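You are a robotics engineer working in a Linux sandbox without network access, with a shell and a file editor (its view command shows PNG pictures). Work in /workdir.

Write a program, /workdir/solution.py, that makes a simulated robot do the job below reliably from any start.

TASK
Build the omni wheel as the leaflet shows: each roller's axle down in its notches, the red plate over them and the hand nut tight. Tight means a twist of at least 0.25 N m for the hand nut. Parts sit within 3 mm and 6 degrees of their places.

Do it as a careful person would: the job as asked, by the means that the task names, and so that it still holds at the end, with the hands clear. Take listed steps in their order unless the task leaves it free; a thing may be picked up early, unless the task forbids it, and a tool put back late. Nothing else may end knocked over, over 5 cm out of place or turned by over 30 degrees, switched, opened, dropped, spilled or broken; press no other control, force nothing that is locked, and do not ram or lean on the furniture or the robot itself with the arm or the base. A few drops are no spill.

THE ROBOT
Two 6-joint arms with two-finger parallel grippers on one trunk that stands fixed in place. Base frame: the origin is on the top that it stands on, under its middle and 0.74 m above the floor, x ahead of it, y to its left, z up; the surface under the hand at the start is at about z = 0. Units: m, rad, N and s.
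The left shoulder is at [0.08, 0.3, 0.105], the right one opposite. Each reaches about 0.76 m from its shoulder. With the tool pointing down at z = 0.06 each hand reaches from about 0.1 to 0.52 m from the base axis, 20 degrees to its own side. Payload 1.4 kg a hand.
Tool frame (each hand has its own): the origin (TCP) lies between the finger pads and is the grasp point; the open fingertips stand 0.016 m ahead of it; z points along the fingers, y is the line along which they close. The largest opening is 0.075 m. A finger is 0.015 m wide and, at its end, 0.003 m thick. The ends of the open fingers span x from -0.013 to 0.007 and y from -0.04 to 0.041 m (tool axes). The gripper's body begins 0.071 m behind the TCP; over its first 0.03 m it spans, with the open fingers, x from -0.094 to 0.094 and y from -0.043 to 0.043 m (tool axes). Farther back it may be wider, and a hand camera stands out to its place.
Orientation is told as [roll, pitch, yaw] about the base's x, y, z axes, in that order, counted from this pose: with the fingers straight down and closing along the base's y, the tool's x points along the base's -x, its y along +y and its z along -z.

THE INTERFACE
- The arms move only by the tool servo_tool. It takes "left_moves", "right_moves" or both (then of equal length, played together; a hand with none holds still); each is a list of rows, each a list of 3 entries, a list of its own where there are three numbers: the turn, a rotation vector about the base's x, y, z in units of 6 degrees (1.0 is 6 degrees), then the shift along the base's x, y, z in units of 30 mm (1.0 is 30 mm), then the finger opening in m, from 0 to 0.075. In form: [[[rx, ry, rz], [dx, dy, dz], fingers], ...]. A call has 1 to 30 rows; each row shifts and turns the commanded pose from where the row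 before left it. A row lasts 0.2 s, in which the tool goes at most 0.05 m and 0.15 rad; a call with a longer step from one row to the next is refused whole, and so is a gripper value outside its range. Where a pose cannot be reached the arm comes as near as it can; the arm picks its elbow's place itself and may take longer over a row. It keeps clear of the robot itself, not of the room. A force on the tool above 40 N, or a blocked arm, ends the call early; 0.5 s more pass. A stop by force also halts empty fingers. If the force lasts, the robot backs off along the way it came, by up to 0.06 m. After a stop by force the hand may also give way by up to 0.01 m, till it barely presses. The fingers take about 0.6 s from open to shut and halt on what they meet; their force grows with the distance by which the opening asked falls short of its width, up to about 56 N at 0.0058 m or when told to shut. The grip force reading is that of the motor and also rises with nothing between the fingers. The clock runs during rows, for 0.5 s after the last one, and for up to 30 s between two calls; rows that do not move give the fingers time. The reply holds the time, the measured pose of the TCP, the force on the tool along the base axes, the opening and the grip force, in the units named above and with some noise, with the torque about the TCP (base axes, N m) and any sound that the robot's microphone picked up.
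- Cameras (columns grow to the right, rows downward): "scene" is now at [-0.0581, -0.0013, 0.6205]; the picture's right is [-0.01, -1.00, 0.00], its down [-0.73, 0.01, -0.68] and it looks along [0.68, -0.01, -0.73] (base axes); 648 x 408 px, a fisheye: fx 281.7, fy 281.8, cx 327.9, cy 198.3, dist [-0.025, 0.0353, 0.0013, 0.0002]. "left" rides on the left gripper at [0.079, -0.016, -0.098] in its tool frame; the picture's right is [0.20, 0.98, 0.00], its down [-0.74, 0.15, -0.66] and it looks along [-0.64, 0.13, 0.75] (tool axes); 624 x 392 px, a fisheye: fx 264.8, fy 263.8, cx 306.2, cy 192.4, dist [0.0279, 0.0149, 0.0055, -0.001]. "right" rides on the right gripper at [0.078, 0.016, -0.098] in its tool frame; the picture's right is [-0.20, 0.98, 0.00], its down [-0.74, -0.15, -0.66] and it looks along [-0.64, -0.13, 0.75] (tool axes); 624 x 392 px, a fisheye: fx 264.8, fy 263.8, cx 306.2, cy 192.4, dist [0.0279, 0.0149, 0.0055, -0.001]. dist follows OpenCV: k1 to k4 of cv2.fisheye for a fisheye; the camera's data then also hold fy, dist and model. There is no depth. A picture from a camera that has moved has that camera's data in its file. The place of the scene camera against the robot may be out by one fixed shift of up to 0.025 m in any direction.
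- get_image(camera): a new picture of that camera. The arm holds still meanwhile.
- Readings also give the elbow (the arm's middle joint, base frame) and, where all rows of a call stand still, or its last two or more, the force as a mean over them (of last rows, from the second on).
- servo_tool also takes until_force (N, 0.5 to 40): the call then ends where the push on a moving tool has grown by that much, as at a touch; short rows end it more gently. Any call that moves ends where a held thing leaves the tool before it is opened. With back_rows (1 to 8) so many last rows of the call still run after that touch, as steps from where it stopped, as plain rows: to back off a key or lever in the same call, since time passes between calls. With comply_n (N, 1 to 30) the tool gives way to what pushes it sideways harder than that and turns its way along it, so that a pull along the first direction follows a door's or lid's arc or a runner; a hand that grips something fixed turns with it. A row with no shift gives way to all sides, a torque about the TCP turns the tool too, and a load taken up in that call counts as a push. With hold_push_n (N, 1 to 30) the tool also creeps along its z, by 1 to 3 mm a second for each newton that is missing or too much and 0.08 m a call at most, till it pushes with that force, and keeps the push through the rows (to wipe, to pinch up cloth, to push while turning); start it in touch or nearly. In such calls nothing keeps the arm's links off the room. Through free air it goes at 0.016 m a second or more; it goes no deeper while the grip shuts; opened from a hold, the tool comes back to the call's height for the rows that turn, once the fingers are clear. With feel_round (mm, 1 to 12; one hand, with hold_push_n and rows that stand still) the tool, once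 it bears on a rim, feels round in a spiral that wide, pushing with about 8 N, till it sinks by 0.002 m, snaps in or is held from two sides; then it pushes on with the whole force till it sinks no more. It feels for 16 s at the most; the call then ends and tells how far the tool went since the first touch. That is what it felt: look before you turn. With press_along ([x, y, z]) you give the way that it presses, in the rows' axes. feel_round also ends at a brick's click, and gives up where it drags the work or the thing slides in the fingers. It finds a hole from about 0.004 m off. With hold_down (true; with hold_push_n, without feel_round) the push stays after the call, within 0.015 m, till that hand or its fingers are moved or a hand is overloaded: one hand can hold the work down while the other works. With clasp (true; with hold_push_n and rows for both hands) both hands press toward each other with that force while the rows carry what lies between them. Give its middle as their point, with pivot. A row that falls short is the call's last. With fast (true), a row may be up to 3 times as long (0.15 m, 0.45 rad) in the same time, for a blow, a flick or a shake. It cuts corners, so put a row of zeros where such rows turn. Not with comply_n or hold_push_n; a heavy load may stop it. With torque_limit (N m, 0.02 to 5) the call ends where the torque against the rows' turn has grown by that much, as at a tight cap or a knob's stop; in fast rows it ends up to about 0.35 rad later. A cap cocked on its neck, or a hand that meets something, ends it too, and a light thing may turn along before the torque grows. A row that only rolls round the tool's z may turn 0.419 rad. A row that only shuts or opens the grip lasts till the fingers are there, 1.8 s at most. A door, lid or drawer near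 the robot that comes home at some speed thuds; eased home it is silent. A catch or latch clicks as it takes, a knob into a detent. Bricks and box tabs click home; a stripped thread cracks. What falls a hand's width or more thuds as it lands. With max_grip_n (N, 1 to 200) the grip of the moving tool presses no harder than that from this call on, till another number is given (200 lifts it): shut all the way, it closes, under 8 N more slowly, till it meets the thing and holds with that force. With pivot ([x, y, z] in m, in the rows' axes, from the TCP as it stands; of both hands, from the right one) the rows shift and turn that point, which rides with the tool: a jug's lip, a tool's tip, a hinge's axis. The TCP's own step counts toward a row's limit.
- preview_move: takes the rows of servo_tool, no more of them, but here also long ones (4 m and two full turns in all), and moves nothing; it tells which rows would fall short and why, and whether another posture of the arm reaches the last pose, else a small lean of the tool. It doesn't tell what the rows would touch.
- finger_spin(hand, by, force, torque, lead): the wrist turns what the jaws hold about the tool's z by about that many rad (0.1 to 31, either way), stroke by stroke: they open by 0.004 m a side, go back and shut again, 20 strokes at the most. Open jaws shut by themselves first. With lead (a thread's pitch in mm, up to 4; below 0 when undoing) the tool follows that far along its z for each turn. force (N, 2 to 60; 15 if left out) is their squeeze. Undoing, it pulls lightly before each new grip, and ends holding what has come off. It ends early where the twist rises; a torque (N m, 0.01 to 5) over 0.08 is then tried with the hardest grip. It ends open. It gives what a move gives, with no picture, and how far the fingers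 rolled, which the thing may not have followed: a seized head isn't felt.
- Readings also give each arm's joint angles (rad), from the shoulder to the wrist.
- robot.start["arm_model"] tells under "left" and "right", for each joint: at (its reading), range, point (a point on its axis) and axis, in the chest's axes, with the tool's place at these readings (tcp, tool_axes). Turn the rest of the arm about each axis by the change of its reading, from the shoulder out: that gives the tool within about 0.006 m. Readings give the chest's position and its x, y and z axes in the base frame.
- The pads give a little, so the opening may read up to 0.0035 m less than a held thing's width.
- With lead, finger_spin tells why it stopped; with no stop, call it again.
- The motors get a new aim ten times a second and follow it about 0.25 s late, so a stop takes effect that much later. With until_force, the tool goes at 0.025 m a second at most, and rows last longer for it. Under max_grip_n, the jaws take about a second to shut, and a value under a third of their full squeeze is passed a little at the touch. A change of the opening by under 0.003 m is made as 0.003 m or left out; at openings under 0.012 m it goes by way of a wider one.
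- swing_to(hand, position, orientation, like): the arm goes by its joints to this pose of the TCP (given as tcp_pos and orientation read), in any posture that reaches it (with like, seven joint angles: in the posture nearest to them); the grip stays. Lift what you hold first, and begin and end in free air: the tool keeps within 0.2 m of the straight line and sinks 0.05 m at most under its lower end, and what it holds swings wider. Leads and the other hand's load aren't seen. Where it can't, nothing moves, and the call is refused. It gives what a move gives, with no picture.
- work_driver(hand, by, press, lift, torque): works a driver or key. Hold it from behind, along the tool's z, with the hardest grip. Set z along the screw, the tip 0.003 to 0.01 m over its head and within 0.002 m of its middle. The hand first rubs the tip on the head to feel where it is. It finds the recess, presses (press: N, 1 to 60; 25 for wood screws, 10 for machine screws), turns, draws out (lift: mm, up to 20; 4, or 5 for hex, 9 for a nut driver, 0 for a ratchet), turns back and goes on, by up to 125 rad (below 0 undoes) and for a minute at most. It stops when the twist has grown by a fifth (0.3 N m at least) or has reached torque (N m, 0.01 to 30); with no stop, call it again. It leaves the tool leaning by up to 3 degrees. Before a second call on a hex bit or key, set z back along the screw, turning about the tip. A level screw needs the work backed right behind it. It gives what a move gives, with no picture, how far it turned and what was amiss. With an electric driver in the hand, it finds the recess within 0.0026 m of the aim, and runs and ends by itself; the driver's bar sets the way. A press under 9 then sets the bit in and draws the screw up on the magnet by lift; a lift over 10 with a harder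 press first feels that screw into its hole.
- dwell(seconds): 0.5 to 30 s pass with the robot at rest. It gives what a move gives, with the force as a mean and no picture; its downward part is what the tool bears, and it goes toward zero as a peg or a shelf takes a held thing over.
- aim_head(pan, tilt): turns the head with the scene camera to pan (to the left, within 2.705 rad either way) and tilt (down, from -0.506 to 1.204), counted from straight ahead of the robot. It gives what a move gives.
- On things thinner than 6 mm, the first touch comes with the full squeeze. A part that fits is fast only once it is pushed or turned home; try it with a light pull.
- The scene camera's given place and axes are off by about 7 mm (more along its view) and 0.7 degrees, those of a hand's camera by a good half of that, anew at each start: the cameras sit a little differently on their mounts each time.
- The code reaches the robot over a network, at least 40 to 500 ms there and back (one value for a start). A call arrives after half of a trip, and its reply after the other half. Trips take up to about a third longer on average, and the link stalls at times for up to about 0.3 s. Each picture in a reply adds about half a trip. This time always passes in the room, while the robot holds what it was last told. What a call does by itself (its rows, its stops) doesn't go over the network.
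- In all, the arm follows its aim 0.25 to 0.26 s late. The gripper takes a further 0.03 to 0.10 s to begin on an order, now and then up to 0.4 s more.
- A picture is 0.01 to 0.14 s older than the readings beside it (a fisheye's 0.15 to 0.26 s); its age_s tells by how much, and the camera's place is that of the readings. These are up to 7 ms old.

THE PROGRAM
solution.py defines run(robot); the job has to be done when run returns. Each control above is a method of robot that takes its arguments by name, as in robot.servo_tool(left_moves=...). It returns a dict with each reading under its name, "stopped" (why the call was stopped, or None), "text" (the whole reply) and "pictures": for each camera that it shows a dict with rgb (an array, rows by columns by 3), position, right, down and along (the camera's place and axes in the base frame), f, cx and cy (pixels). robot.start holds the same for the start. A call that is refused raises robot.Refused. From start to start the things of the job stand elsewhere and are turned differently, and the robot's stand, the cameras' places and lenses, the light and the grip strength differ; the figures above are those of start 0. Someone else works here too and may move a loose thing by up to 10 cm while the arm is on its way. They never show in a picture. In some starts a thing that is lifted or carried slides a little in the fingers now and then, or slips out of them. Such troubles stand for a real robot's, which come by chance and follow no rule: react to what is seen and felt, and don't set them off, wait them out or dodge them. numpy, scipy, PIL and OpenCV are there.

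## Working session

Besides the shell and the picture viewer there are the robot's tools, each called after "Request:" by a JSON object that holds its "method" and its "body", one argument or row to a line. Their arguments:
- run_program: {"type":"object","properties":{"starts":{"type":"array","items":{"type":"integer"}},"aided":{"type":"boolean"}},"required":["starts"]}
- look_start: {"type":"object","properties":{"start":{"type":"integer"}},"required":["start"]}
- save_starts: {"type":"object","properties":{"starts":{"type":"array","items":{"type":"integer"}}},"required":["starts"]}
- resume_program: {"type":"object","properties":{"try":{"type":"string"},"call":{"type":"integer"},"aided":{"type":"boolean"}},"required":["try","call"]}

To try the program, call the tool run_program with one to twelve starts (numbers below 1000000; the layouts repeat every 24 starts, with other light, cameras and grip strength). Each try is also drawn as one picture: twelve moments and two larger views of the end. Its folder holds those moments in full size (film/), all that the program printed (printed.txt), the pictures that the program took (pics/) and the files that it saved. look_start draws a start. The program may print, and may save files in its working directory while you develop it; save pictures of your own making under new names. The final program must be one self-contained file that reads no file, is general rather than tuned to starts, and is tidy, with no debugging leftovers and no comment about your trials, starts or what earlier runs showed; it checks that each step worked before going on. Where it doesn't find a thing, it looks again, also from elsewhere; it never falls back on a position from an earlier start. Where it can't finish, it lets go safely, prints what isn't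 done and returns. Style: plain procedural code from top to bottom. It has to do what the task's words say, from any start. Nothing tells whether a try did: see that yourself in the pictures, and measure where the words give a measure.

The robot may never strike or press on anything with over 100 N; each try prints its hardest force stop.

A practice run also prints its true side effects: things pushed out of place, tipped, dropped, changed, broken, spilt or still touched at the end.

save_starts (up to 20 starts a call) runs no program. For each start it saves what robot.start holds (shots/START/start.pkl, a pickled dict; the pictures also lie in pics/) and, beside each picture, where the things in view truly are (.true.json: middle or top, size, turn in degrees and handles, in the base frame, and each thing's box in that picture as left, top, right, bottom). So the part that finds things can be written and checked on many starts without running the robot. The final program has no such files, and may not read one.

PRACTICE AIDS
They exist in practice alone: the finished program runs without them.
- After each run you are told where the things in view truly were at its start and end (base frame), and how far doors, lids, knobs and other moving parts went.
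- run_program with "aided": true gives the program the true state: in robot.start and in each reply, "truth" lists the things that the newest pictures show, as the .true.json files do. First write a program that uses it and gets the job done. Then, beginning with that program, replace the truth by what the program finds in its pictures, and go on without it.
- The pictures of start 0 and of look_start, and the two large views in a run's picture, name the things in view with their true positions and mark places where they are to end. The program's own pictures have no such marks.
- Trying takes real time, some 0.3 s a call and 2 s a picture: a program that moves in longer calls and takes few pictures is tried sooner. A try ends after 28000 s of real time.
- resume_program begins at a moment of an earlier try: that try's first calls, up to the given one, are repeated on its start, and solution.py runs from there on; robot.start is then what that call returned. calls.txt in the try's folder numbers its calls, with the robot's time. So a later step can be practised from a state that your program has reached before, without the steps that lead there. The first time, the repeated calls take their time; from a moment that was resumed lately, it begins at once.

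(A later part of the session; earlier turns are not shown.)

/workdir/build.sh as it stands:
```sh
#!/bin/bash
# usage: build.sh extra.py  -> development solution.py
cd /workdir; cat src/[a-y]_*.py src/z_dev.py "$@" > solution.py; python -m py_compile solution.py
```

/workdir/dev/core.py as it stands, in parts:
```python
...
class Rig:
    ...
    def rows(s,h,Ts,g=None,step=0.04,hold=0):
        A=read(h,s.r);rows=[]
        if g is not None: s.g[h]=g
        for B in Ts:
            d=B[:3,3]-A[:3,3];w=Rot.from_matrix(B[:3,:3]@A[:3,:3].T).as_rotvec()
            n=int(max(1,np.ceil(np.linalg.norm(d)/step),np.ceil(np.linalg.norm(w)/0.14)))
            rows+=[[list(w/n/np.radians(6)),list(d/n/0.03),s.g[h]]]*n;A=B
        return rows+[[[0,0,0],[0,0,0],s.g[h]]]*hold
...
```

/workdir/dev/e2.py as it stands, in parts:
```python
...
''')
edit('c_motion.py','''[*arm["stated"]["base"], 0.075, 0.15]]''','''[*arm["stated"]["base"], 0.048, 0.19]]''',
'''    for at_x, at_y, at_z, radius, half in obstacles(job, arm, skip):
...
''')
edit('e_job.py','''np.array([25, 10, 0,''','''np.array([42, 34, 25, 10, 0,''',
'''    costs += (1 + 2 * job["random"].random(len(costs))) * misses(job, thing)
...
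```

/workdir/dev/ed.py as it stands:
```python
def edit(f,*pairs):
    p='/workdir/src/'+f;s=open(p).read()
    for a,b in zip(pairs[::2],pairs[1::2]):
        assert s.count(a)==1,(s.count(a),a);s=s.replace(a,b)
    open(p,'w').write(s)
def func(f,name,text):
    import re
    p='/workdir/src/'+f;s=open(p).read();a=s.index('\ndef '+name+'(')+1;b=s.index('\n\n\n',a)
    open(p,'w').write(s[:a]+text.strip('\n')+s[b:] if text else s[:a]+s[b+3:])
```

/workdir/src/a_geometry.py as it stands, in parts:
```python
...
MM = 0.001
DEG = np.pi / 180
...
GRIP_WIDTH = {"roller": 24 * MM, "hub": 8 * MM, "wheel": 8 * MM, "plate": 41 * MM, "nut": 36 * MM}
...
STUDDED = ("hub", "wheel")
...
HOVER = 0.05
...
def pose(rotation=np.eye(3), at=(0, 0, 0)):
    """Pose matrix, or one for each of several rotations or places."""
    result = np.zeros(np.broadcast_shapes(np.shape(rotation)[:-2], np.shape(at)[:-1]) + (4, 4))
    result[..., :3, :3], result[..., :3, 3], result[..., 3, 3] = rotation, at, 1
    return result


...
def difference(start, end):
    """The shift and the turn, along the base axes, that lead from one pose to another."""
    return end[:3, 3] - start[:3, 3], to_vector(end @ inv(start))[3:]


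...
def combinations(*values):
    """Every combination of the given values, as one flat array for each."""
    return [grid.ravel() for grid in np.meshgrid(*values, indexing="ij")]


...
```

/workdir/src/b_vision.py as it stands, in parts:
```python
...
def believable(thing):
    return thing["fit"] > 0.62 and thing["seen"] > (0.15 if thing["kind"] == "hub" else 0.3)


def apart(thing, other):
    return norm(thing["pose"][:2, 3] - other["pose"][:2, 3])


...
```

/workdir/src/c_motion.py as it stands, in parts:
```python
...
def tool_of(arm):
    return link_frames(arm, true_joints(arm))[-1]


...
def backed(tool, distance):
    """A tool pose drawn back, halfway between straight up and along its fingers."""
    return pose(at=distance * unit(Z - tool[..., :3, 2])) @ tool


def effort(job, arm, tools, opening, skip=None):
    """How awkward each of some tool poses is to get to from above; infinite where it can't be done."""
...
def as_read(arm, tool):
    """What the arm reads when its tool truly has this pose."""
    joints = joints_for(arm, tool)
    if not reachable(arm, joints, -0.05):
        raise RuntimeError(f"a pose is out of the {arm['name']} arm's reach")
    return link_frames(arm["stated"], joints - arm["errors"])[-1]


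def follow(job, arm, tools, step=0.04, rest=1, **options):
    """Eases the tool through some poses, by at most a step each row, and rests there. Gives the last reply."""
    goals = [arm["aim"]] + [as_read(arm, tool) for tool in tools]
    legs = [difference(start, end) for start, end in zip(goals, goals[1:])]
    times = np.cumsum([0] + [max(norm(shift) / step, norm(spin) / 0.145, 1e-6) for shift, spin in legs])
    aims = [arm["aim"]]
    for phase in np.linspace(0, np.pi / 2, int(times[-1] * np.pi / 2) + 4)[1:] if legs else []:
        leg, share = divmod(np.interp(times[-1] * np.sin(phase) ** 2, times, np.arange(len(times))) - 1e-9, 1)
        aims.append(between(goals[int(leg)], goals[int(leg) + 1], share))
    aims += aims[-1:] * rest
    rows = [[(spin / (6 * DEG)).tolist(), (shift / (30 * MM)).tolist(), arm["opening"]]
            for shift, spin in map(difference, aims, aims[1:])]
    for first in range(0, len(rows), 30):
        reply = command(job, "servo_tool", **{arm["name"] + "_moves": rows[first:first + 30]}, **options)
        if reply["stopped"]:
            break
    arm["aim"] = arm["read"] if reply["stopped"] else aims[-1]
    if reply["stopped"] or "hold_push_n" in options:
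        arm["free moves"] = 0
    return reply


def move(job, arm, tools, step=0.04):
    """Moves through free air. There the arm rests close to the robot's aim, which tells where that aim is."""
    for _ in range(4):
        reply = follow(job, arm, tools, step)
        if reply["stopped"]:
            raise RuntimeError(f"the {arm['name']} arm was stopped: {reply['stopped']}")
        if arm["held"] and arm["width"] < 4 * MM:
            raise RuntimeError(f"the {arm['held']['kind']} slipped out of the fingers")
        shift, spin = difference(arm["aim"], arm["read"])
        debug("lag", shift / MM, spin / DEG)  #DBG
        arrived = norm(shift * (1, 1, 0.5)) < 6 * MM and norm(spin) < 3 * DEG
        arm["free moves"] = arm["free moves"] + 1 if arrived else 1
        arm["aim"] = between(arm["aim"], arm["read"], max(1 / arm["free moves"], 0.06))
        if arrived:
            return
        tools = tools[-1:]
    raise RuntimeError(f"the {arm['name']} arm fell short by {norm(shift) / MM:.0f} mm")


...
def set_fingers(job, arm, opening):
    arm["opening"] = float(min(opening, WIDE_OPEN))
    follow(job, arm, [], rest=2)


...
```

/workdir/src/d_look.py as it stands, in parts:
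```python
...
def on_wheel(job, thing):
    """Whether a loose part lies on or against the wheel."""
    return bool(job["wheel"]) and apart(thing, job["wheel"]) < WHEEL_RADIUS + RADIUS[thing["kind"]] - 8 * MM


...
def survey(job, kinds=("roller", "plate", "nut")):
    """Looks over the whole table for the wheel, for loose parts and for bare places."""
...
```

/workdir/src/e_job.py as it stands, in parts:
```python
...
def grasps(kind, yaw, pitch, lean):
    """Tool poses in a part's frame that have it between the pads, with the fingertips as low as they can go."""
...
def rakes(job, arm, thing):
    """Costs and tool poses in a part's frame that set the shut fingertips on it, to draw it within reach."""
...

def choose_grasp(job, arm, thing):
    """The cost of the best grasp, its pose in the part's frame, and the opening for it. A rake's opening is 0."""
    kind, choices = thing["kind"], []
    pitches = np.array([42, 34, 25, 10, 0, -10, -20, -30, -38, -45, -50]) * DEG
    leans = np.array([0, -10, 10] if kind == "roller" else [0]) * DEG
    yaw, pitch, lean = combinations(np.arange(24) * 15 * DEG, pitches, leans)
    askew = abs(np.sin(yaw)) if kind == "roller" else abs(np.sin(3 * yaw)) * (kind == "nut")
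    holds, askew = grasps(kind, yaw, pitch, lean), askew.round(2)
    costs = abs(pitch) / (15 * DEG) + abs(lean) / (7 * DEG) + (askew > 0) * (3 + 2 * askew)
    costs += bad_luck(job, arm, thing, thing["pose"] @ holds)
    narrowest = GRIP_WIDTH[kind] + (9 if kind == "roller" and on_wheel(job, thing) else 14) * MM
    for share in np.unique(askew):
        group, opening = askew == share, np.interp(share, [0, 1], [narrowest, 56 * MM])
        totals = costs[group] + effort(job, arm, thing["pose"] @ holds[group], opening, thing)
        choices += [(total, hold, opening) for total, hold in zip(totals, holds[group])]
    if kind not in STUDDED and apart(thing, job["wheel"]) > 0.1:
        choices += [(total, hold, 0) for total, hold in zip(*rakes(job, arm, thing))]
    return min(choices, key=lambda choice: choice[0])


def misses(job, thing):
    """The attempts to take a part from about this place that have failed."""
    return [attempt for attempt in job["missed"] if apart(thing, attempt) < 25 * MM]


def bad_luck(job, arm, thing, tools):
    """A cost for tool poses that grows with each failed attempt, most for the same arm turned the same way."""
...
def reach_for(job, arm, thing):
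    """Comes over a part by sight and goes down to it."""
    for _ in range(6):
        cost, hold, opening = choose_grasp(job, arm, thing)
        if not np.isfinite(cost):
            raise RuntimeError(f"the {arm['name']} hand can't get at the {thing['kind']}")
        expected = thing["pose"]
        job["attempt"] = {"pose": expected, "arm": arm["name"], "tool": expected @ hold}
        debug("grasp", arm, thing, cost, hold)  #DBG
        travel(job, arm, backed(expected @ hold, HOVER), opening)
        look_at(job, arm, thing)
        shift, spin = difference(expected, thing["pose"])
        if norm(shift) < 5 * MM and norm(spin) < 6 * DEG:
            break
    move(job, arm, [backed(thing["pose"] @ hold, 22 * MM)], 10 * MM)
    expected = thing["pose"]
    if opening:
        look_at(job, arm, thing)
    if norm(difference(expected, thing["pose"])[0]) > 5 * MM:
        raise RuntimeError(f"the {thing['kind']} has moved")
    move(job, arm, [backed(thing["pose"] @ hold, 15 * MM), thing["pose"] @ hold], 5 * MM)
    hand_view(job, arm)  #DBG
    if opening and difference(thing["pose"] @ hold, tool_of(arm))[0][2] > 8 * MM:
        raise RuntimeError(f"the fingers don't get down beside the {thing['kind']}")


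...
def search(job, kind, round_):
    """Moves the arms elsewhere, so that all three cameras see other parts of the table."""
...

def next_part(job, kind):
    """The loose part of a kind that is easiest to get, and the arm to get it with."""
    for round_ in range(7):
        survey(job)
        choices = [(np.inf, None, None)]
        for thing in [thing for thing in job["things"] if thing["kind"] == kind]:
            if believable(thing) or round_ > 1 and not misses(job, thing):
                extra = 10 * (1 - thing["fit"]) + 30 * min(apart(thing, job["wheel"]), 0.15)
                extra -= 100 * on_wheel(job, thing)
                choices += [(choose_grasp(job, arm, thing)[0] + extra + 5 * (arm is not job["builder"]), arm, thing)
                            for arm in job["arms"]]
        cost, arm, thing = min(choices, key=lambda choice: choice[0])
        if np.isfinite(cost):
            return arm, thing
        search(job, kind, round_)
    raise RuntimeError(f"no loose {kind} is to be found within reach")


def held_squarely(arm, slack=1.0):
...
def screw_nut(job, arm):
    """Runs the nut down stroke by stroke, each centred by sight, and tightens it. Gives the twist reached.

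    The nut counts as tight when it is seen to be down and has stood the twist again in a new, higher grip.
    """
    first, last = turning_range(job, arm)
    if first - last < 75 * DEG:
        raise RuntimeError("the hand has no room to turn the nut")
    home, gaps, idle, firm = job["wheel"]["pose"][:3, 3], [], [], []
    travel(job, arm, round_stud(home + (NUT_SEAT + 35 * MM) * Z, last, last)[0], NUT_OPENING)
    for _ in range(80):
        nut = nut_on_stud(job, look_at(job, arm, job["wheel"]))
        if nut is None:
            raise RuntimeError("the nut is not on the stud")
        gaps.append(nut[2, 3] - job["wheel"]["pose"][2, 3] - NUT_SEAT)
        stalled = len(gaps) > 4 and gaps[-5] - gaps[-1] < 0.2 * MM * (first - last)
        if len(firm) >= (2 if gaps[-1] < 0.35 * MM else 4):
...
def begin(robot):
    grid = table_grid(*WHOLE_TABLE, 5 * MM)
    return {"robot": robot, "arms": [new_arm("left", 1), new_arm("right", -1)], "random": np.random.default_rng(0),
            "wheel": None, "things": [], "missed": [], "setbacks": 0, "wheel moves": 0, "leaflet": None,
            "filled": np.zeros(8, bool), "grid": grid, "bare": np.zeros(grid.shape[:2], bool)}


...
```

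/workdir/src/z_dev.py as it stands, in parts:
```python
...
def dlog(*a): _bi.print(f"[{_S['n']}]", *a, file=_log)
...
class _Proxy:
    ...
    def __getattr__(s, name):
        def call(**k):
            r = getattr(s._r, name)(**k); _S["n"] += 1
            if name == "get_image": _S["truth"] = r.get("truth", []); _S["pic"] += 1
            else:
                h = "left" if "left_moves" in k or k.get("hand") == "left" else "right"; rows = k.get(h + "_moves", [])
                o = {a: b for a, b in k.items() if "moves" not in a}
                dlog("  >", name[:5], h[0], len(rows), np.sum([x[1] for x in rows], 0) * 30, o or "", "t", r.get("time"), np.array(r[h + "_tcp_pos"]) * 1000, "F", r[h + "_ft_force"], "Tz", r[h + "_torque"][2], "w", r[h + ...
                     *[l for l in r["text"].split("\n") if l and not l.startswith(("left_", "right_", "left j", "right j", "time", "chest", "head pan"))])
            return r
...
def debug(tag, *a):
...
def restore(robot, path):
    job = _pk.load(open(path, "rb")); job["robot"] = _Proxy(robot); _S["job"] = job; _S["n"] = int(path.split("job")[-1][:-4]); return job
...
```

```bash
cd /workdir/dev && python - <<'EOF'
from ed import *
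func('e_job.py','choose_grasp','''def grasp_choices(job, arm, thing, extra=0):
    """The ways to take a part, each as cost, arm, part, tool pose in its frame and opening. A rake's opening is 0."""
    kind, choices = thing["kind"], []
    pitches = np.array([42, 34, 25, 10, 0, -10, -20, -30, -38, -45, -50]) * DEG
    leans = np.array([0, -10, 10] + [-20, 20, -30, 30] * near_robot(thing) if kind == "roller" else [0]) * DEG
    yaw, pitch, lean = combinations(np.arange(24) * 15 * DEG, pitches, leans)
    askew = abs(np.sin(yaw)) if kind == "roller" else abs(np.sin(3 * yaw)) * (kind == "nut")
    holds, askew = grasps(kind, yaw, pitch, lean), askew.round(2)
    costs = abs(pitch) / (15 * DEG) + abs(lean) / (7 * DEG) + (askew > 0) * (3 + 2 * askew)
    costs += bad_luck(job, arm, thing, thing["pose"] @ holds)
    narrowest = GRIP_WIDTH[kind] + (9 if kind == "roller" and on_wheel(job, thing) else 14) * MM
    for share in np.unique(askew):
        group, opening = askew == share, np.interp(share, [0, 1], [narrowest, 56 * MM])
        totals = costs[group] + effort(job, arm, thing["pose"] @ holds[group], opening, thing)
        choices += [(total, hold, opening) for total, hold in zip(totals, holds[group])]
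    if kind not in STUDDED and apart(thing, job["wheel"]) > 0.1:
        choices += [(total, hold, 0) for total, hold in zip(*rakes(job, arm, thing))]
    return [(total + extra, arm, thing, hold, opening) for total, hold, opening in choices if np.isfinite(total)]


def near_robot(thing):
    return bool(thing["pose"][0, 3] < 0.22)


def permitted(job, arm, thing, hold, opening):
    """Whether the robot, which keeps its arms off its own body, would come over a part and go down to it."""
    for height in [0, HOVER] * near_robot(thing):
        row = row_for(*difference(arm["aim"], as_read(arm, backed(thing["pose"] @ hold, height))), opening)
        if "no clear posture" in job["robot"].preview_move(**{arm["name"] + "_moves": [row]})["text"]:
            return False
    return True


def best_choice(job, choices):
    """Arm, part, tool pose and opening of the cheapest grasp that the robot permits, or None."""
    for cost, *choice in sorted(choices, key=lambda choice: choice[0])[:150]:
        if permitted(job, *choice):
            debug("grasp", choice[0], choice[1], cost, choice[2])  #DBG
            return choice
    return None
''')
edit('e_job.py','''        cost, hold, opening = choose_grasp(job, arm, thing)
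        if not np.isfinite(cost):
            raise RuntimeError(f"the {arm['name']} hand can't get at the {thing['kind']}")
        expected = thing["pose"]
        job["attempt"] = {"pose": expected, "arm": arm["name"], "tool": expected @ hold}
        debug("grasp", arm, thing, cost, hold)  #DBG
''','''        choice = best_choice(job, grasp_choices(job, arm, thing))
        if not choice:
            raise RuntimeError(f"the {arm['name']} hand can't get at the {thing['kind']}")
        expected, (hold, opening) = thing["pose"], choice[2:]
        job["attempt"] = {"pose": expected, "arm": arm["name"], "tool": expected @ hold}
''','''        if norm(shift) < 5 * MM and norm(spin) < 6 * DEG:
''','''        if norm(shift) < 5 * MM and norm(spin) < 6 * DEG and permitted(job, *choice):
''')
func('e_job.py','next_part','''def next_part(job, kind):
    """The arm and the loose part of a kind that is easiest to get. Doubtful parts are tried only after a search."""
    for round_ in range(7):
        survey(job)
        choices = []
        for thing in [thing for thing in job["things"] if thing["kind"] == kind]:
            failures = len(misses(job, thing))
            if round_ >= (failures - 1 if believable(thing) else 2 + 5 * failures):
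                extra = 10 * (1 - thing["fit"]) + 30 * min(apart(thing, job["wheel"]), 0.15)
                extra -= 100 * on_wheel(job, thing)
                for arm in job["arms"]:
                    choices += grasp_choices(job, arm, thing, extra + 5 * (arm is not job["builder"]))
        choice = best_choice(job, choices)
        if choice:
            return choice[:2]
        search(job, kind, round_)
    raise RuntimeError(f"no loose {kind} is to be found within reach")
''')
edit('c_motion.py','''def follow(job, arm, tools''','''def row_for(shift, spin, opening):
    return [(spin / (6 * DEG)).tolist(), (shift / (30 * MM)).tolist(), float(opening)]


def follow(job, arm, tools''','''    rows = [[(spin / (6 * DEG)).tolist(), (shift / (30 * MM)).tolist(), arm["opening"]]
            for shift, spin in map(difference, aims, aims[1:])]
''','''    rows = [row_for(shift, spin, arm["opening"]) for shift, spin in map(difference, aims, aims[1:])]
''','step=0.04, rest=1, **options):','step=0.04, rest=1):',''': rows[first:first + 30]}, **options)''',''': rows[first:first + 30]})''',
'''        if reply["stopped"]:
            break
    arm["aim"] = arm["read"] if reply["stopped"] else aims[-1]
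    if reply["stopped"] or "hold_push_n" in options:
        arm["free moves"] = 0
    return reply
''','''        if reply["stopped"]:
            arm["aim"], arm["free moves"] = arm["read"], 0
            return reply
    arm["aim"] = aims[-1]
    return reply
''','''            return
        tools = tools[-1:]
''','''            return
        if norm(shift) > 40 * MM:
            break
        tools = tools[-1:]
''')
edit('e_job.py','''home, gaps, idle, firm = job["wheel"]["pose"][:3, 3], [], [], []''','''home, gaps, firm, idle = job["wheel"]["pose"][:3, 3], [], [], job["idle twists"]''',
'''"wheel moves": 0, "leaflet": None,
            "filled"''','''"wheel moves": 0, "leaflet": None,
            "idle twists": [], "filled"''')
edit('z_dev.py','''            else:
                h = "left"''','''            elif name == "preview_move": dlog("  > preview", r["text"][-60:])
            else:
                h = "left"''')
EOF
grep -n 'options\|hold_push\|choose_grasp' ../src/*.py; sed -n 1,5p ../runs/027_start30/calls.txt | cut -c1-150; tail -2 ../runs/027_start30/calls.txt | cut -c1-150
cat > x_res.py <<'EOF'
_begin = begin
def begin(robot):
    job = restore(robot._r, "/workdir/runs/026_start30/job179.pkl"); job.setdefault("idle twists", []); return job
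def fit_plate(*a): raise SystemExit
EOF
cd .. && ./build.sh dev/x_res.py
```

```text
../src/z_dev.py:2:np.set_printoptions(precision=1, suppress=True, linewidth=220)
1 1.3 s aim_head
2 2.7 s dwell
3 3.1 s get_image
4 4.4 s get_image
5 7.2 s servo_tool
1052 783.0 s preview_move
1053 783.4 s preview_move
```

Request:
{"method": "resume_program", "body": {
  "try": "026_start30",
  "call": 179,
  "aided": true
}}

```text
start 30: the program ran to its end; ended at 551 s after 100 calls; force stops 0; side effects: none; picture: runs/028_start30/film.png
truly, at the start (base frame, m): omni wheel hub middle [0.365, -0.12, 0.026], turned -45.0 degrees; rubber roller middle [0.184, -0.134, 0.012], turned 27.0 degrees; rubber roller middle [0.296, -0.027, 0.012], turned 17.0 degrees; rubber roller middle [-0.014, 0.216, 0.012], turned 99.0 degrees; rubber roller middle [0.105, 0.069, 0.012], turned 173.0 degrees; rubber roller middle [0.441, -0.225, 0.012], turned -99.0 degrees; rubber roller middle [0.595, -0.332, 0.012], turned 6.0 degrees; rubber roller middle [0.301, -0.331, 0.012], turned -146.0 degrees; rubber roller middle [0.233, -0.184, 0.012], turned -117.0 degrees; clamp plate middle [0.674, -0.438, 0.009], turned 121.0 degrees; hand nut middle [0.224, 0.155, 0.009], turned 124.0 degrees; roller rack middle [0.473, -0.326, 0.004], turned -45.0 degrees; leaflet middle [0.531, 0.063, 0.133], turned -34.0 degrees; roller rack middle [0.169, -0.022, 0.004], turned -45.0 degrees
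truly, at the end (base frame, m): omni wheel hub middle [0.365, -0.121, 0.026], turned -45.0 degrees; rubber roller middle [0.323, -0.163, 0.014], turned -46.0 degrees; rubber roller middle [0.366, -0.064, 0.014], turned 0.0 degrees; rubber roller middle [0.365, -0.179, 0.014], turned 179.0 degrees; rubber roller middle [0.406, -0.08, 0.014], turned 135.0 degrees; rubber roller middle [0.422, -0.122, 0.014], turned -91.0 degrees; rubber roller middle [0.406, -0.163, 0.014], turned 45.0 degrees; rubber roller middle [0.306, -0.121, 0.014], turned -90.0 degrees; rubber roller middle [0.324, -0.081, 0.014], turned -135.0 degrees; hand nut middle [0.224, 0.155, 0.009], turned 124.0 degrees; roller rack middle [0.169, -0.022, 0.004], turned -45.0 degrees; leaflet middle [0.531, 0.063, 0.133], turned -34.0 degrees; roller rack middle [0.473, -0.326, 0.004], turned -45.0 degrees
```

```bash
cd /workdir && dev/L 028_start30 179 300 'lag\|seats\|  > \|learn hub\|line ' 170 | cut -c1-170 | head -30; grep -c 'out of reach' runs/028_start30/dbg.txt
```

```text
[181] survey h1.00[ 365. -122.] n0.75[224. 156.] n0.46[ 677. -387.] n0.41[ 713. -405.] p0.97[ 680. -441.] r0.95[-15. 216.] n0.45[ 650. -481.]
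[192] room 0.36309278896060465 230.0
[192] MARK roller 7 294
[193] survey h1.00[ 365. -121.] n0.75[224. 156.] r0.95[-15. 216.] r0.66[ 434. -314.] n0.46[ 677. -387.] n0.41[ 713. -405.] p0.97[ 680. -441.] n0.45[ 650. -481.]
[196] grasp left roller [-14.7 216.4 10.8 0. -0. 99.5] 18.8 [ 75. -10. -0.]
[201] grasp left roller [-14.7 216.4 10.8 0. -0. 99.5] 8.8 [ 75. -10. -0.]
[206] learn roller fit 0.98 seen 1.00 sur 798 miss [ -4.6 -20.5 1.3 -3.6 -1.4 -0. ] err [-0.3 -0. -0.2 -1.5 -1.1 0.4] at [-10.4 216.1 12. -0.2 -0.4 94.7] ([-0.014, 0.216,
[212] grasp left roller [-10.4 216.1 12. -0.2 -0.4 94.7] 8.6 [ 90. -10. 0.]
[215] learn roller fit 0.99 seen 1.00 sur 1 miss [ 0.9 -0.6 0.7 5.1 0. 0.3] err [-0.1 -0.1 -0.2 -1.5 -1. 1. ] at [-10.3 216.2 12. 0.4 0.3 95.5] ([-0.014, 0.216, 0.012], 9
[225] grasp left roller [-10.3 216.2 12. 0.4 0.3 95.5] 10.1 [ 90. -10. 10.]
[228] learn roller fit 0.99 seen 1.00 sur 1 miss [ 0.3 -0.1 0.7 3.6 -0.1 -0.1] err [-0.1 -0.2 -0.2 -1.5 -0.9 1.1] at [ -9.6 216.3 12. 0.8 0.7 95.6] ([-0.014, 0.216, 0.012
[233] learn roller fit 0.98 seen 1.00 sur 0 miss [ 0.3 0.1 1.1 0.5 -0.1 -0.3] err [-0. -0.2 -0.3 -1.5 -1. 1. ] at [-11.1 216.2 12.1 0.9 0.8 95.4] ([-0.014, 0.216, 0.012],
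[240] held roller fit 0.89/1.00 seen 1.00 [-4.9 0.1 10.9] axis [ -0.8 -56.5 9.7] was [-4.7 0.1 10.9] at [-15.2 215.2 59.4] ([-0.019, 0.215, 0.059], 99.0, 1)
[240] put left [140. 100. 12. 0. 0. 180.] 1.3
[243] down [140.8 99.5 11.9 -0.2 0.1 179.9]
[249] survey h1.00[ 365. -121.] n0.75[224. 156.] n0.49[ 677. -386.] n0.45[ 709. -403.] p0.97[ 680. -441.] r0.98[140. 98.]
[251] grasp right roller [139.9 98.3 10.9 -0. -0. 3.7] 5.1 [-0. 0. 0.]
[253] grasp right roller [139.9 98.3 10.9 -0. -0. 3.7] 0.4 [-0. 0. 0.]
[255] learn roller fit 0.96 seen 1.00 sur 4399 miss [-3. 1. 4. 0.6 -0.8 0. ] err [ 0.4 0. -0.1 2.7 -3. -1.6] at [139.5 98.3 14.4 0. -0. 3.1] ([0.139, 0.098, 0.012], -177.
[259] learn roller fit 0.97 seen 1.00 sur 1 miss [-0.4 0.7 0.7 0.1 -1.8 0.2] err [ 0.3 0.1 0.1 2.6 -2.9 -1.6] at [139.5 98.3 14.7 0. -0.1 3. ] ([0.139, 0.098, 0.012], -17
[264] held roller fit 0.93/1.00 seen 0.62 [-4.1 0.1 9.1] axis [-57.2 0.2 -2.4] was [-4.7 0.5 9.5] at [138.4 97.4 60. ] ([0.138, 0.097, 0.056], -177.0, 9)
[266] held roller fit 0.95/1.00 seen 0.62 [-4.1 0.2 9.2] axis [-57.2 -0.2 -2.5] was [-4.1 0.1 9.1] at [ 363.9 -177.6 61.9] ([0.363, -0.177, 0.062], -180.0, 12)
[268] held roller fit 0.93/1.00 seen 0.62 [-3.8 0.3 8.8] axis [-57.2 0. -2.6] was [-4.1 0.2 9.2] at [ 364.9 -179.5 33.6] ([0.364, -0.179, 0.034], 180.0, 12)
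[279] MARK plate 419
[279] ## square hub [4.5 7.9]

0
```

```bash
cd /workdir && grep -H 'slipped\|left the\|leaves\|was stopped' runs/0*/dbg.txt | cut -c1-220 | head -20; grep -h 'Setback' runs/02[36]*/dbg.txt | sed 's/.*Setback: //; s/[0-9]\+/N/' | sort | uniq -c | sort -rn
```

```text
runs/022_start17/dbg.txt:[205]   > servo r 10 [-0.   2.7 50.3]  t 405.5 [ 366.1 -222.4   76.3] F [-0.7, -0.2, -2.5] Tz -0.02 w 0.0 stopped in row 7 (right hand): the held thing left the tool; the commanded pose is now th
runs/022_start17/dbg.txt:[205] ## Setback: the right arm was stopped: stopped in row 7 (right hand): the held thing left the tool; the commanded pose is now the measured one
runs/022_start17/dbg.txt:[236]   > servo r 12 [-1.  -3.6 55.3]  t 481.1 [ 360.2 -238.6   54.2] F [-0.5, -0.1, 0.4] Tz 0.06 w 0.0 stopped in row 6 (right hand): the held thing left the tool; the commanded pose is now the 
runs/022_start17/dbg.txt:[236] ## Setback: the right arm was stopped: stopped in row 6 (right hand): the held thing left the tool; the commanded pose is now the measured one
runs/022_start2/dbg.txt:[230] ## Setback: the right arm was stopped: stopped in row 4 (right hand): the force on the tool passed its limit at 40 N (the readings are from after the stop); the commanded pose is now the mea
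runs/022_start2/dbg.txt:[243] ## Setback: the right arm was stopped: stopped in row 2 (right hand): the force on the tool passed its limit at 40 N (the readings are from after the stop); the commanded pose is now the mea
runs/022_start22/dbg.txt:[323]   > servo r 21 [ 46.  300.4  17.6]  t 610.9 [ 319.  -247.2   91.4] F [-0.1, 0.3, -0.5] Tz 0.02 w 0.0 stopped in row 16 (right hand): the held thing left the tool; the commanded pose is now 
runs/022_start22/dbg.txt:[323] ## Setback: the right arm was stopped: stopped in row 16 (right hand): the held thing left the tool; the commanded pose is now the measured one
runs/022_start22/dbg.txt:[342]   > servo r 10 [ 2.3  0.8 49.5]  t 651.0 [ 333.1 -275.7   84. ] F [-0.8, -0.2, 0.2] Tz 0.0 w 0.0 stopped in row 10 (right hand): the held thing left the tool; the commanded pose is now the 
runs/022_start22/dbg.txt:[342] ## Setback: the right arm was stopped: stopped in row 10 (right hand): the held thing left the tool; the commanded pose is now the measured one
runs/022_start22/dbg.txt:[366]   > servo r 20 [-17.7  85.4   6. ]  t 697.7 [ 283.1 -188.3  114.4] F [0.2, -1.2, -0.5] Tz -0.1 w 0.0 stopped in row 6 (right hand): the held thing left the tool; the commanded pose is now t
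runs/022_start22/dbg.txt:[366] ## Setback: the right arm was stopped: stopped in row 6 (right hand): the held thing left the tool; the commanded pose is now the measured one
runs/023_start4/dbg.txt:[280]   > servo r 11 [-16.6   9.6  51.4]  t 508.1 [ 653.  -378.9   61.6] F [-0.4, 0.6, -1.0] Tz 0.0 w 0.0 stopped in row 9 (right hand): the held thing left the tool; the commanded pose is now the
runs/023_start4/dbg.txt:[280] ## Setback: the right arm was stopped: stopped in row 9 (right hand): the held thing left the tool; the commanded pose is now the measured one
     16 the left arm finds no free way
     15 the left arm fell short by N mm
     11 the right arm fell short by N mm
      7 no loose roller is to be found within reach
      6 the nut is not where it was last seen
      3 the nut could not be lined up with its place
      3 the fingers don't get down beside the roller
      2 the nut is not on the stud
      2 the fingers don't get down beside the nut
      1 the roller could not be lined up with its place
      1 the right arm was stopped: stopped in row N (right hand): the held thing left the tool; the commanded pose is now the measured one
      1 a pose is out of the right arm's reach
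```

```bash
cd /workdir && cat > dev/x_fault.py <<'EOF'
_come, _begin, _F = come_over, begin, {}
def begin(robot):
    rng = _F["rng"] = np.random.default_rng(int(robot.start["pictures"]["scene"]["rgb"].sum()))
    _F.update(roller=[int(rng.integers(1, 5)), int(rng.integers(6, 10))], plate=[1], nut=[1], n={})
    return _begin(robot)
def come_over(job, arm, places, costs, height):
    place = _come(job, arm, places, costs, height)
    kind = arm["held"]["kind"]; n = _F["n"][kind] = _F["n"].get(kind, 0) + 1
    if n in _F[kind]:
        off = _F["rng"].normal(0, 1, 3) * (1, 1, 0) * _F["rng"].choice([0.002, 0.012, 0.025])
        move(job, arm, [pose(at=off) @ tool_of(arm)])
        dlog("## DROP", kind, off / MM)
        set_fingers(job, arm, arm["width"] + 0.006); set_fingers(job, arm, 0)
        move(job, arm, [tool_of(arm)])
    return place
EOF
./build.sh dev/x_fault.py
```

```text
(no output)
```

Request:
{"method": "run_program", "body": {
  "starts": [24,26,29,35,38,39],
  "aided": true
}}

```text
start 24: the program ran to its end; ended at 1204 s after 594 calls; force stops 0; side effects: none; picture: runs/029_start24/film.png
truly, at the start (base frame, m): omni wheel hub middle [0.162, -0.098, 0.026], turned 165.0 degrees; rubber roller middle [0.183, 0.206, 0.012], turned -128.0 degrees; rubber roller middle [0.078, 0.095, 0.012], turned -33.0 degrees; rubber roller middle [0.367, 0.214, 0.012], turned -145.0 degrees; rubber roller middle [0.152, 0.048, 0.012], turned 82.0 degrees; rubber roller middle [0.164, -0.229, 0.012], turned 134.0 degrees; rubber roller middle [0.28, -0.181, 0.012], turned 175.0 degrees; rubber roller middle [0.313, -0.348, 0.014], turned 168.0 degrees; rubber roller middle [0.318, -0.07, 0.012], turned 114.0 degrees; clamp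 plate middle [0.224, -0.514, 0.009], turned -101.0 degrees; hand nut middle [0.349, 0.025, 0.009], turned -76.0 degrees; roller rack middle [0.391, -0.314, 0.004], turned -92.0 degrees; roller rack middle [0.254, 0.115, 0.004], turned -90.0 degrees; leaflet middle [0.552, -0.008, 0.133], turned -87.0 degrees
truly, at the end (base frame, m): omni wheel hub middle [0.352, -0.066, 0.026], turned -34.0 degrees; rubber roller middle [0.4, -0.1, 0.014], turned 56.0 degrees; rubber roller middle [0.32, -0.114, 0.014], turned 145.0 degrees; rubber roller middle [0.363, -0.123, 0.014], turned 10.0 degrees; rubber roller middle [0.305, -0.033, 0.014], turned -125.0 degrees; rubber roller middle [0.386, -0.019, 0.014], turned -35.0 degrees; rubber roller middle [0.342, -0.01, 0.014], turned -169.0 degrees; rubber roller middle [0.41, -0.056, 0.014], turned -79.0 degrees; rubber roller middle [0.296, -0.077, 0.014], turned -80.0 degrees; clamp plate middle [0.353, -0.066, 0.026], turned 145.0 degrees; hand nut middle [0.352, -0.066, 0.044], turned -106.0 degrees; roller rack middle [0.391, -0.313, 0.004], turned -93.0 degrees; leaflet middle [0.552, -0.008, 0.133], turned -87.0 degrees; roller rack middle [0.255, 0.117, 0.004], turned -89.0 degrees
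[594] The wheel is built; the nut took 0.43 N m.

start 26: the program ran to its end; ended at 2185 s after 1107 calls; force stops 0; side effects: none; picture: runs/029_start26/film.png
truly, at the start (base frame, m): omni wheel hub middle [0.251, -0.227, 0.026], turned -13.0 degrees; rubber roller middle [0.148, -0.136, 0.017], turned 82.0 degrees; rubber roller middle [0.319, -0.111, 0.012], turned -15.0 degrees; rubber roller middle [0.345, -0.014, 0.012], turned -46.0 degrees; rubber roller middle [0.396, -0.195, 0.012], turned -32.0 degrees; rubber roller middle [0.313, -0.393, 0.012], turned 103.0 degrees; rubber roller middle [0.381, -0.07, 0.012], turned 133.0 degrees; rubber roller middle [0.491, -0.179, 0.012], turned -153.0 degrees; rubber roller middle [0.41, -0.13, 0.012], turned -52.0 degrees; clamp plate middle [0.609, -0.238, 0.009], turned 42.0 degrees; hand nut middle [0.274, 0.087, 0.009], turned 158.0 degrees; roller rack middle [0.473, -0.326, 0.004], turned -45.0 degrees; leaflet middle [0.514, 0.103, 0.133], turned -42.0 degrees; roller rack middle [0.135, -0.089, 0.004], turned -16.0 degrees
truly, at the end (base frame, m): omni wheel hub middle [0.251, -0.228, 0.026], turned -14.0 degrees; rubber roller middle [0.222, -0.178, 0.014], turned 31.0 degrees; rubber roller middle [0.266, -0.171, 0.014], turned -14.0 degrees; rubber roller middle [0.301, -0.198, 0.014], turned -59.0 degrees; rubber roller middle [0.281, -0.278, 0.014], turned 31.0 degrees; rubber roller middle [0.194, -0.214, 0.014], turned -104.0 degrees; rubber roller middle [0.308, -0.242, 0.014], turned 75.0 degrees; rubber roller middle [0.237, -0.284, 0.014], turned 165.0 degrees; rubber roller middle [0.201, -0.258, 0.014], turned -59.0 degrees; clamp plate middle [0.251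, -0.228, 0.026], turned 76.0 degrees; hand nut middle [0.108, -0.234, 0.009], turned -61.0 degrees; roller rack middle [0.136, -0.089, 0.004], turned -16.0 degrees; roller rack middle [0.473, -0.326, 0.004], turned -45.0 degrees; leaflet middle [0.514, 0.103, 0.133], turned -42.0 degrees
[1107] Not done: the hand nut is not tight.

start 29: the program ran to its end; ended at 2960 s after 1099 calls; force stops 0; side effects: none; picture: runs/029_start29/film.png
truly, at the start (base frame, m): omni wheel hub middle [0.308, -0.277, 0.026], turned -56.0 degrees; rubber roller middle [0.486, -0.203, 0.012], turned -168.0 degrees; rubber roller middle [0.379, -0.119, 0.012], turned -126.0 degrees; rubber roller middle [0.115, -0.02, 0.012], turned -169.0 degrees; rubber roller middle [0.393, -0.201, 0.012], turned -96.0 degrees; rubber roller middle [0.417, -0.434, 0.012], turned -106.0 degrees; rubber roller middle [0.585, -0.278, 0.012], turned -65.0 degrees; rubber roller middle [0.777, -0.349, 0.012], turned -167.0 degrees; rubber roller middle [0.521, -0.509, 0.012], turned -134.0 degrees; clamp plate middle [0.626, -0.596, 0.009], turned -49.0 degrees; hand nut middle [0.261, 0.122, 0.009], turned 161.0 degrees; roller rack middle [0.508, -0.361, 0.004], turned -45.0 degrees; leaflet middle [0.626, -0.05, 0.133], turned -37.0 degrees; roller rack middle [0.204, -0.057, 0.004], turned -45.0 degrees
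truly, at the end (base frame, m): omni wheel hub middle [0.35, -0.266, 0.026], turned -52.0 degrees; rubber roller middle [0.357, -0.209, 0.014], turned 173.0 degrees; rubber roller middle [0.292, -0.258, 0.014], turned -97.0 degrees; rubber roller middle [0.314, -0.22, 0.014], turned -143.0 degrees; rubber roller middle [0.343, -0.324, 0.014], turned -6.0 degrees; rubber roller middle [0.385, -0.312, 0.014], turned -143.0 degrees; rubber roller middle [0.395, -0.23, 0.014], turned -53.0 degrees; rubber roller middle [0.304, -0.302, 0.014], turned 127.0 degrees; rubber roller middle [0.407, -0.273, 0.014], turned -98.0 degrees; clamp plate middle [0.35, -0.266, 0.026], turned -52.0 degrees; hand nut middle [0.394, -0.246, 0.034], turned 115.0 degrees; roller rack middle [0.508, -0.361, 0.004], turned -45.0 degrees; roller rack middle [0.204, -0.057, 0.004], turned -45.0 degrees
[1099] Not done: the hand nut is not tight.

start 35: the program ran to its end; ended at 6762 s after 2686 calls; force stops 0; side effects: none; picture: runs/029_start35/film.png
truly, at the start (base frame, m): omni wheel hub middle [0.325, -0.243, 0.026], turned -56.0 degrees; rubber roller middle [0.092, 0.089, 0.012], turned 169.0 degrees; rubber roller middle [0.292, -0.057, 0.012], turned 2.0 degrees; rubber roller middle [0.226, 0.101, 0.012], turned 82.0 degrees; rubber roller middle [0.271, -0.122, 0.012], turned -26.0 degrees; rubber roller middle [0.213, -0.278, 0.012], turned 140.0 degrees; rubber roller middle [0.379, -0.354, 0.012], turned -155.0 degrees; rubber roller middle [0.419, -0.235, 0.012], turned -103.0 degrees; rubber roller middle [0.561, -0.483, 0.012], turned -107.0 degrees; clamp plate middle [0.687, -0.568, 0.009], turned 24.0 degrees; hand nut middle [0.237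, 0.002, 0.009], turned 114.0 degrees; roller rack middle [0.491, -0.316, 0.004], turned -49.0 degrees; leaflet middle [0.505, -0.03, 0.133], turned -50.0 degrees; roller rack middle [0.169, -0.093, 0.004], turned -45.0 degrees
truly, at the end (base frame, m): omni wheel hub middle [0.344, -0.191, 0.026], turned -59.0 degrees; rubber roller middle [0.394, -0.162, 0.014], turned 121.0 degrees; rubber roller middle [0.358, -0.136, 0.014], turned -14.0 degrees; rubber roller middle [0.315, -0.142, 0.014], turned 31.0 degrees; rubber roller middle [0.329, -0.248, 0.014], turned -14.0 degrees; rubber roller middle [0.294, -0.221, 0.014], turned 121.0 degrees; rubber roller middle [0.373, -0.241, 0.014], turned -149.0 degrees; rubber roller middle [0.4, -0.206, 0.014], turned -104.0 degrees; rubber roller middle [0.288, -0.177, 0.014], turned -104.0 degrees; clamp plate middle [0.344, -0.191, 0.026], turned 120.0 degrees; hand nut middle [0.344, -0.191, 0.044], turned -155.0 degrees; roller rack middle [0.491, -0.316, 0.004], turned -49.0 degrees; roller rack middle [0.169, -0.093, 0.004], turned -45.0 degrees; leaflet middle [0.505, -0.03, 0.133], turned -50.0 degrees
[2686] Not done: the hand nut is not tight.

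start 38: the program ran to its end; ended at 1806 s after 786 calls; force stops 0; side effects: none; picture: runs/029_start38/film.png
truly, at the start (base frame, m): omni wheel hub middle [0.314, -0.2, 0.026], turned 140.0 degrees; rubber roller middle [0.22, 0.143, 0.012], turned -160.0 degrees; rubber roller middle [0.42, -0.042, 0.012], turned 180.0 degrees; rubber roller middle [0.359, -0.06, 0.012], turned -46.0 degrees; rubber roller middle [0.264, -0.094, 0.012], turned -81.0 degrees; rubber roller middle [0.412, -0.146, 0.012], turned 31.0 degrees; rubber roller middle [0.545, -0.242, 0.012], turned 149.0 degrees; rubber roller middle [0.184, -0.299, 0.012], turned -178.0 degrees; rubber roller middle [0.634, -0.3, 0.012], turned -58.0 degrees; clamp plate middle [0.573, -0.468, 0.009], turned 30.0 degrees; hand nut middle [0.178, -0.162, 0.009], turned 4.0 degrees; roller rack middle [0.473, -0.326, 0.004], turned -45.0 degrees; leaflet middle [0.559, 0.055, 0.133], turned -44.0 degrees; roller rack middle [0.169, -0.022, 0.004], turned -45.0 degrees
truly, at the end (base frame, m): omni wheel hub middle [0.341, -0.431, 0.026], turned -28.0 degrees; rubber roller middle [0.313, -0.482, 0.014], turned -28.0 degrees; rubber roller middle [0.325, -0.375, 0.014], turned 16.0 degrees; rubber roller middle [0.285, -0.447, 0.014], turned 106.0 degrees; rubber roller middle [0.357, -0.487, 0.014], turned 17.0 degrees; rubber roller middle [0.369, -0.38, 0.014], turned -28.0 degrees; rubber roller middle [0.29, -0.403, 0.014], turned -118.0 degrees; clamp plate middle [0.341, -0.431, 0.026], turned -119.0 degrees; hand nut middle [0.341, -0.431, 0.044], turned -136.0 degrees; roller rack middle [0.473, -0.326, 0.004], turned -45.0 degrees; roller rack middle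 [0.169, -0.022, 0.004], turned -45.0 degrees
[786] The wheel is built; the nut took 0.45 N m.

start 39: the program ran to its end; ended at 1569 s after 745 calls; force stops 0; side effects: none; picture: runs/029_start39/film.png
truly, at the start (base frame, m): omni wheel hub middle [0.39, -0.188, 0.026], turned -17.0 degrees; rubber roller middle [0.297, 0.063, 0.012], turned -20.0 degrees; rubber roller middle [0.043, 0.073, 0.012], turned -9.0 degrees; rubber roller middle [0.126, 0.058, 0.012], turned -103.0 degrees; rubber roller middle [0.076, -0.097, 0.012], turned 128.0 degrees; rubber roller middle [0.222, -0.122, 0.012], turned 154.0 degrees; rubber roller middle [0.586, -0.248, 0.012], turned -12.0 degrees; rubber roller middle [0.413, -0.436, 0.012], turned 115.0 degrees; rubber roller middle [0.297, -0.32, 0.012], turned -123.0 degrees; clamp plate middle [0.691, -0.394, 0.009], turned -109.0 degrees; hand nut middle [0.308, -0.02, 0.009], turned 106.0 degrees; roller rack middle [0.473, -0.326, 0.004], turned -45.0 degrees; leaflet middle [0.6, -0.019, 0.133], turned -51.0 degrees; roller rack middle [0.169, -0.022, 0.004], turned -45.0 degrees
truly, at the end (base frame, m): omni wheel hub middle [0.357, -0.031, 0.026], turned -152.0 degrees; rubber roller middle [0.341, -0.087, 0.014], turned 163.0 degrees; rubber roller middle [0.306, -0.059, 0.014], turned -62.0 degrees; rubber roller middle [0.412, -0.048, 0.014], turned 73.0 degrees; rubber roller middle [0.301, -0.015, 0.014], turned -107.0 degrees; rubber roller middle [0.374, 0.024, 0.014], turned -17.0 degrees; rubber roller middle [0.33, 0.02, 0.014], turned -152.0 degrees; rubber roller middle [0.385, -0.082, 0.014], turned 28.0 degrees; rubber roller middle [0.409, -0.004, 0.014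], turned 118.0 degrees; clamp plate middle [0.357, -0.031, 0.026], turned 118.0 degrees; hand nut middle [0.357, -0.031, 0.044], turned 115.0 degrees; roller rack middle [0.473, -0.326, 0.004], turned -45.0 degrees; roller rack middle [0.169, -0.022, 0.004], turned -45.0 degrees; leaflet middle [0.6, -0.019, 0.133], turned -51.0 degrees
[745] The wheel is built; the nut took 0.45 N m.
```

```bash
cd /workdir; ls; ls src dev; cat build.sh; dev/S '029*' | cut -c1-220 | head -80
```

```text
__pycache__
build.sh
dev
pics
runs
shots
solution.py
src
src_v1
src_v2
src_v3
src_v4
start0
dev:
L
S
__pycache__
all.py
an1.py
arm_014_start21.pkl
arm_019_start0.pkl
arm_019_start12.pkl
arm_019_start2.pkl
arm_019_start20.pkl
arm_019_start22.pkl
arm_019_start7.pkl
cal1.py
col.py
core.py
crop.py
e1.py
e2.py
ed.py
geo.py
geo2.py
geo3.py
geo4.py
geo5.py
geo6.py
heldset.pkl
hub13.pkl
hubviews.pkl
kin0.py
lay.png
layouts.pkl
layouts.py
leaf.pkl
load.py
m.png
m1.png
m2.png
mk_obs.py
mont.py
multi.py
obs_022_start0.pkl
obs_022_start11.pkl
obs_022_start17.pkl
obs_022_start2.pkl
obs_022_start22.pkl
obs_022_start5.pkl
obs_022_start7.pkl
ov.txt
ov0.png
ov1.png
ov2.png
ov3.png
overview.py
plate13.pkl
rep_014_start13.pkl
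rep_014_start18.pkl
rep_014_start21.pkl
rep_019_start0.pkl
rep_019_start12.pkl
rep_019_start2.pkl
rep_019_start20.pkl
rep_019_start22.pkl
rep_019_start7.pkl
sc1.py
show.py
st1.py
st2.py
t1.py
t_arm.py
t_arm2.py
t_arm3.py
t_arm4.py
t_bias.py
t_body.py
t_body2.py
t_elb.py
t_glare.py
t_hand.py
t_held.py
t_held2.py
t_home.py
t_lag.py
t_miss.py
t_near.py
t_near2.py
t_nutcol.py
t_obs.py
t_plan.py
t_plan2.py
t_prev2.py
t_recall.py
t_refind.py
t_rep.py
t_rep0.py
t_rep2.py
t_route.py
t_s45.py
t_s8.py
t_scene.py
t_seat.py
t_sq.py
t_still.py
t_tilt.py
t_tip.py
t_v.py
x1.py
x2.py
x3.py
x_fault.py
x_prev.py
x_res.py

src:
a_geometry.py
b_vision.py
c_motion.py
d_look.py
e_job.py
z_dev.py
#!/bin/bash
# usage: build.sh extra.py  -> development solution.py
cd /workdir; cat src/[a-y]_*.py src/z_dev.py "$@" > solution.py; python -m py_compile solution.py
== 24: [121] DROP roller [1.8 1.1 0. ]; [124] the roller slipped out of the fingers; [169] DROP roller [ -8.6 -25.8  -0. ]; [172] the roller slipped out of the fingers; [343] DROP plate [-12.5 -15.2   0. ]; [346] the pla
   (19) 21 32 34 43   (16) 19 26 34 39
== 26: [61] DROP roller [ 0.8 -1.1 -0. ]; [64] the roller slipped out of the fingers; [168] DROP roller [2.  0.5 0. ]; [171] the roller slipped out of the fingers; [239] DROP plate [ 3.6 -1.4 -0. ]; [242] the plate slipp

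== 29: [35] DROP roller [ 2.   0.7 -0. ]; [38] the roller slipped out of the fingers; [190] DROP roller [ 7.4 28.2  0. ]; [193] the roller slipped out of the fingers; [444] DROP plate [-31.8  28.9  -0. ]; [447] the plate

== 35: [79] DROP roller [-1.2  2.2  0. ]; [82] the roller slipped out of the fingers; [157] DROP roller [-8.8  6.9 -0. ]; [160] the roller slipped out of the fingers; [304] DROP plate [ 2.   0.1 -0. ]; [307] the plate sl
   (20) 4 12 1 6   (18) 9 2 5 7   (20) 11 10 7 16   (18) 10 7 7 8   (18) 9 4 6 6   (18) 9 11 10 12   (18) 15 11 15 11   (18) 7 7 8 5   (18) 10 8 6 7   (18) 6 8 10 10   (18) 10 11 11 20   (18) 9 9 11 13   (18) 7 4 7 9   (
== 38: [100] DROP roller [29.5  8.2  0. ]; [103] the roller slipped out of the fingers; [145] DROP roller [1.2 8.  0. ]; [148] the roller slipped out of the fingers; [178] the roller is not where it was last seen; [341] 
   (18) -2 3 -3 -1   (10) -2 8 26 45   (4) 26 37 40
== 39: [32] DROP roller [-10.4 -15.9  -0. ]; [35] the roller slipped out of the fingers; [249] DROP roller [33.5 50.3  0. ]; [252] the roller slipped out of the fingers; [335] DROP plate [-7.4 53.5  0. ]; [338] the plate
   (18) -1 0 0 -1   (16) 29 32 32 39   (6) 30 32 33 45
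029_start24 13 turns 5.49 final z 43.85..44.00 seen [34.2 34.1 33.5] minfit 0.71
029_start29 16 turns 0.01 pitch -0.00 final z 33.50..34.49 seen [54.9 25.  22.3] minfit 0.2
029_start35 109 turns 39.36 final z 43.50..-4.69 seen [29.4 29.4 30.3] minfit 0.36
029_start38 18 turns 5.91 pitch -0.98 final z 43.85..27.11 seen [33.8 33.4 32.9] minfit 0.14
029_start39 18 turns 5.99 pitch -1.02 final z 43.85..27.02 seen [33.5 33.2 33.4] minfit 0.09
```

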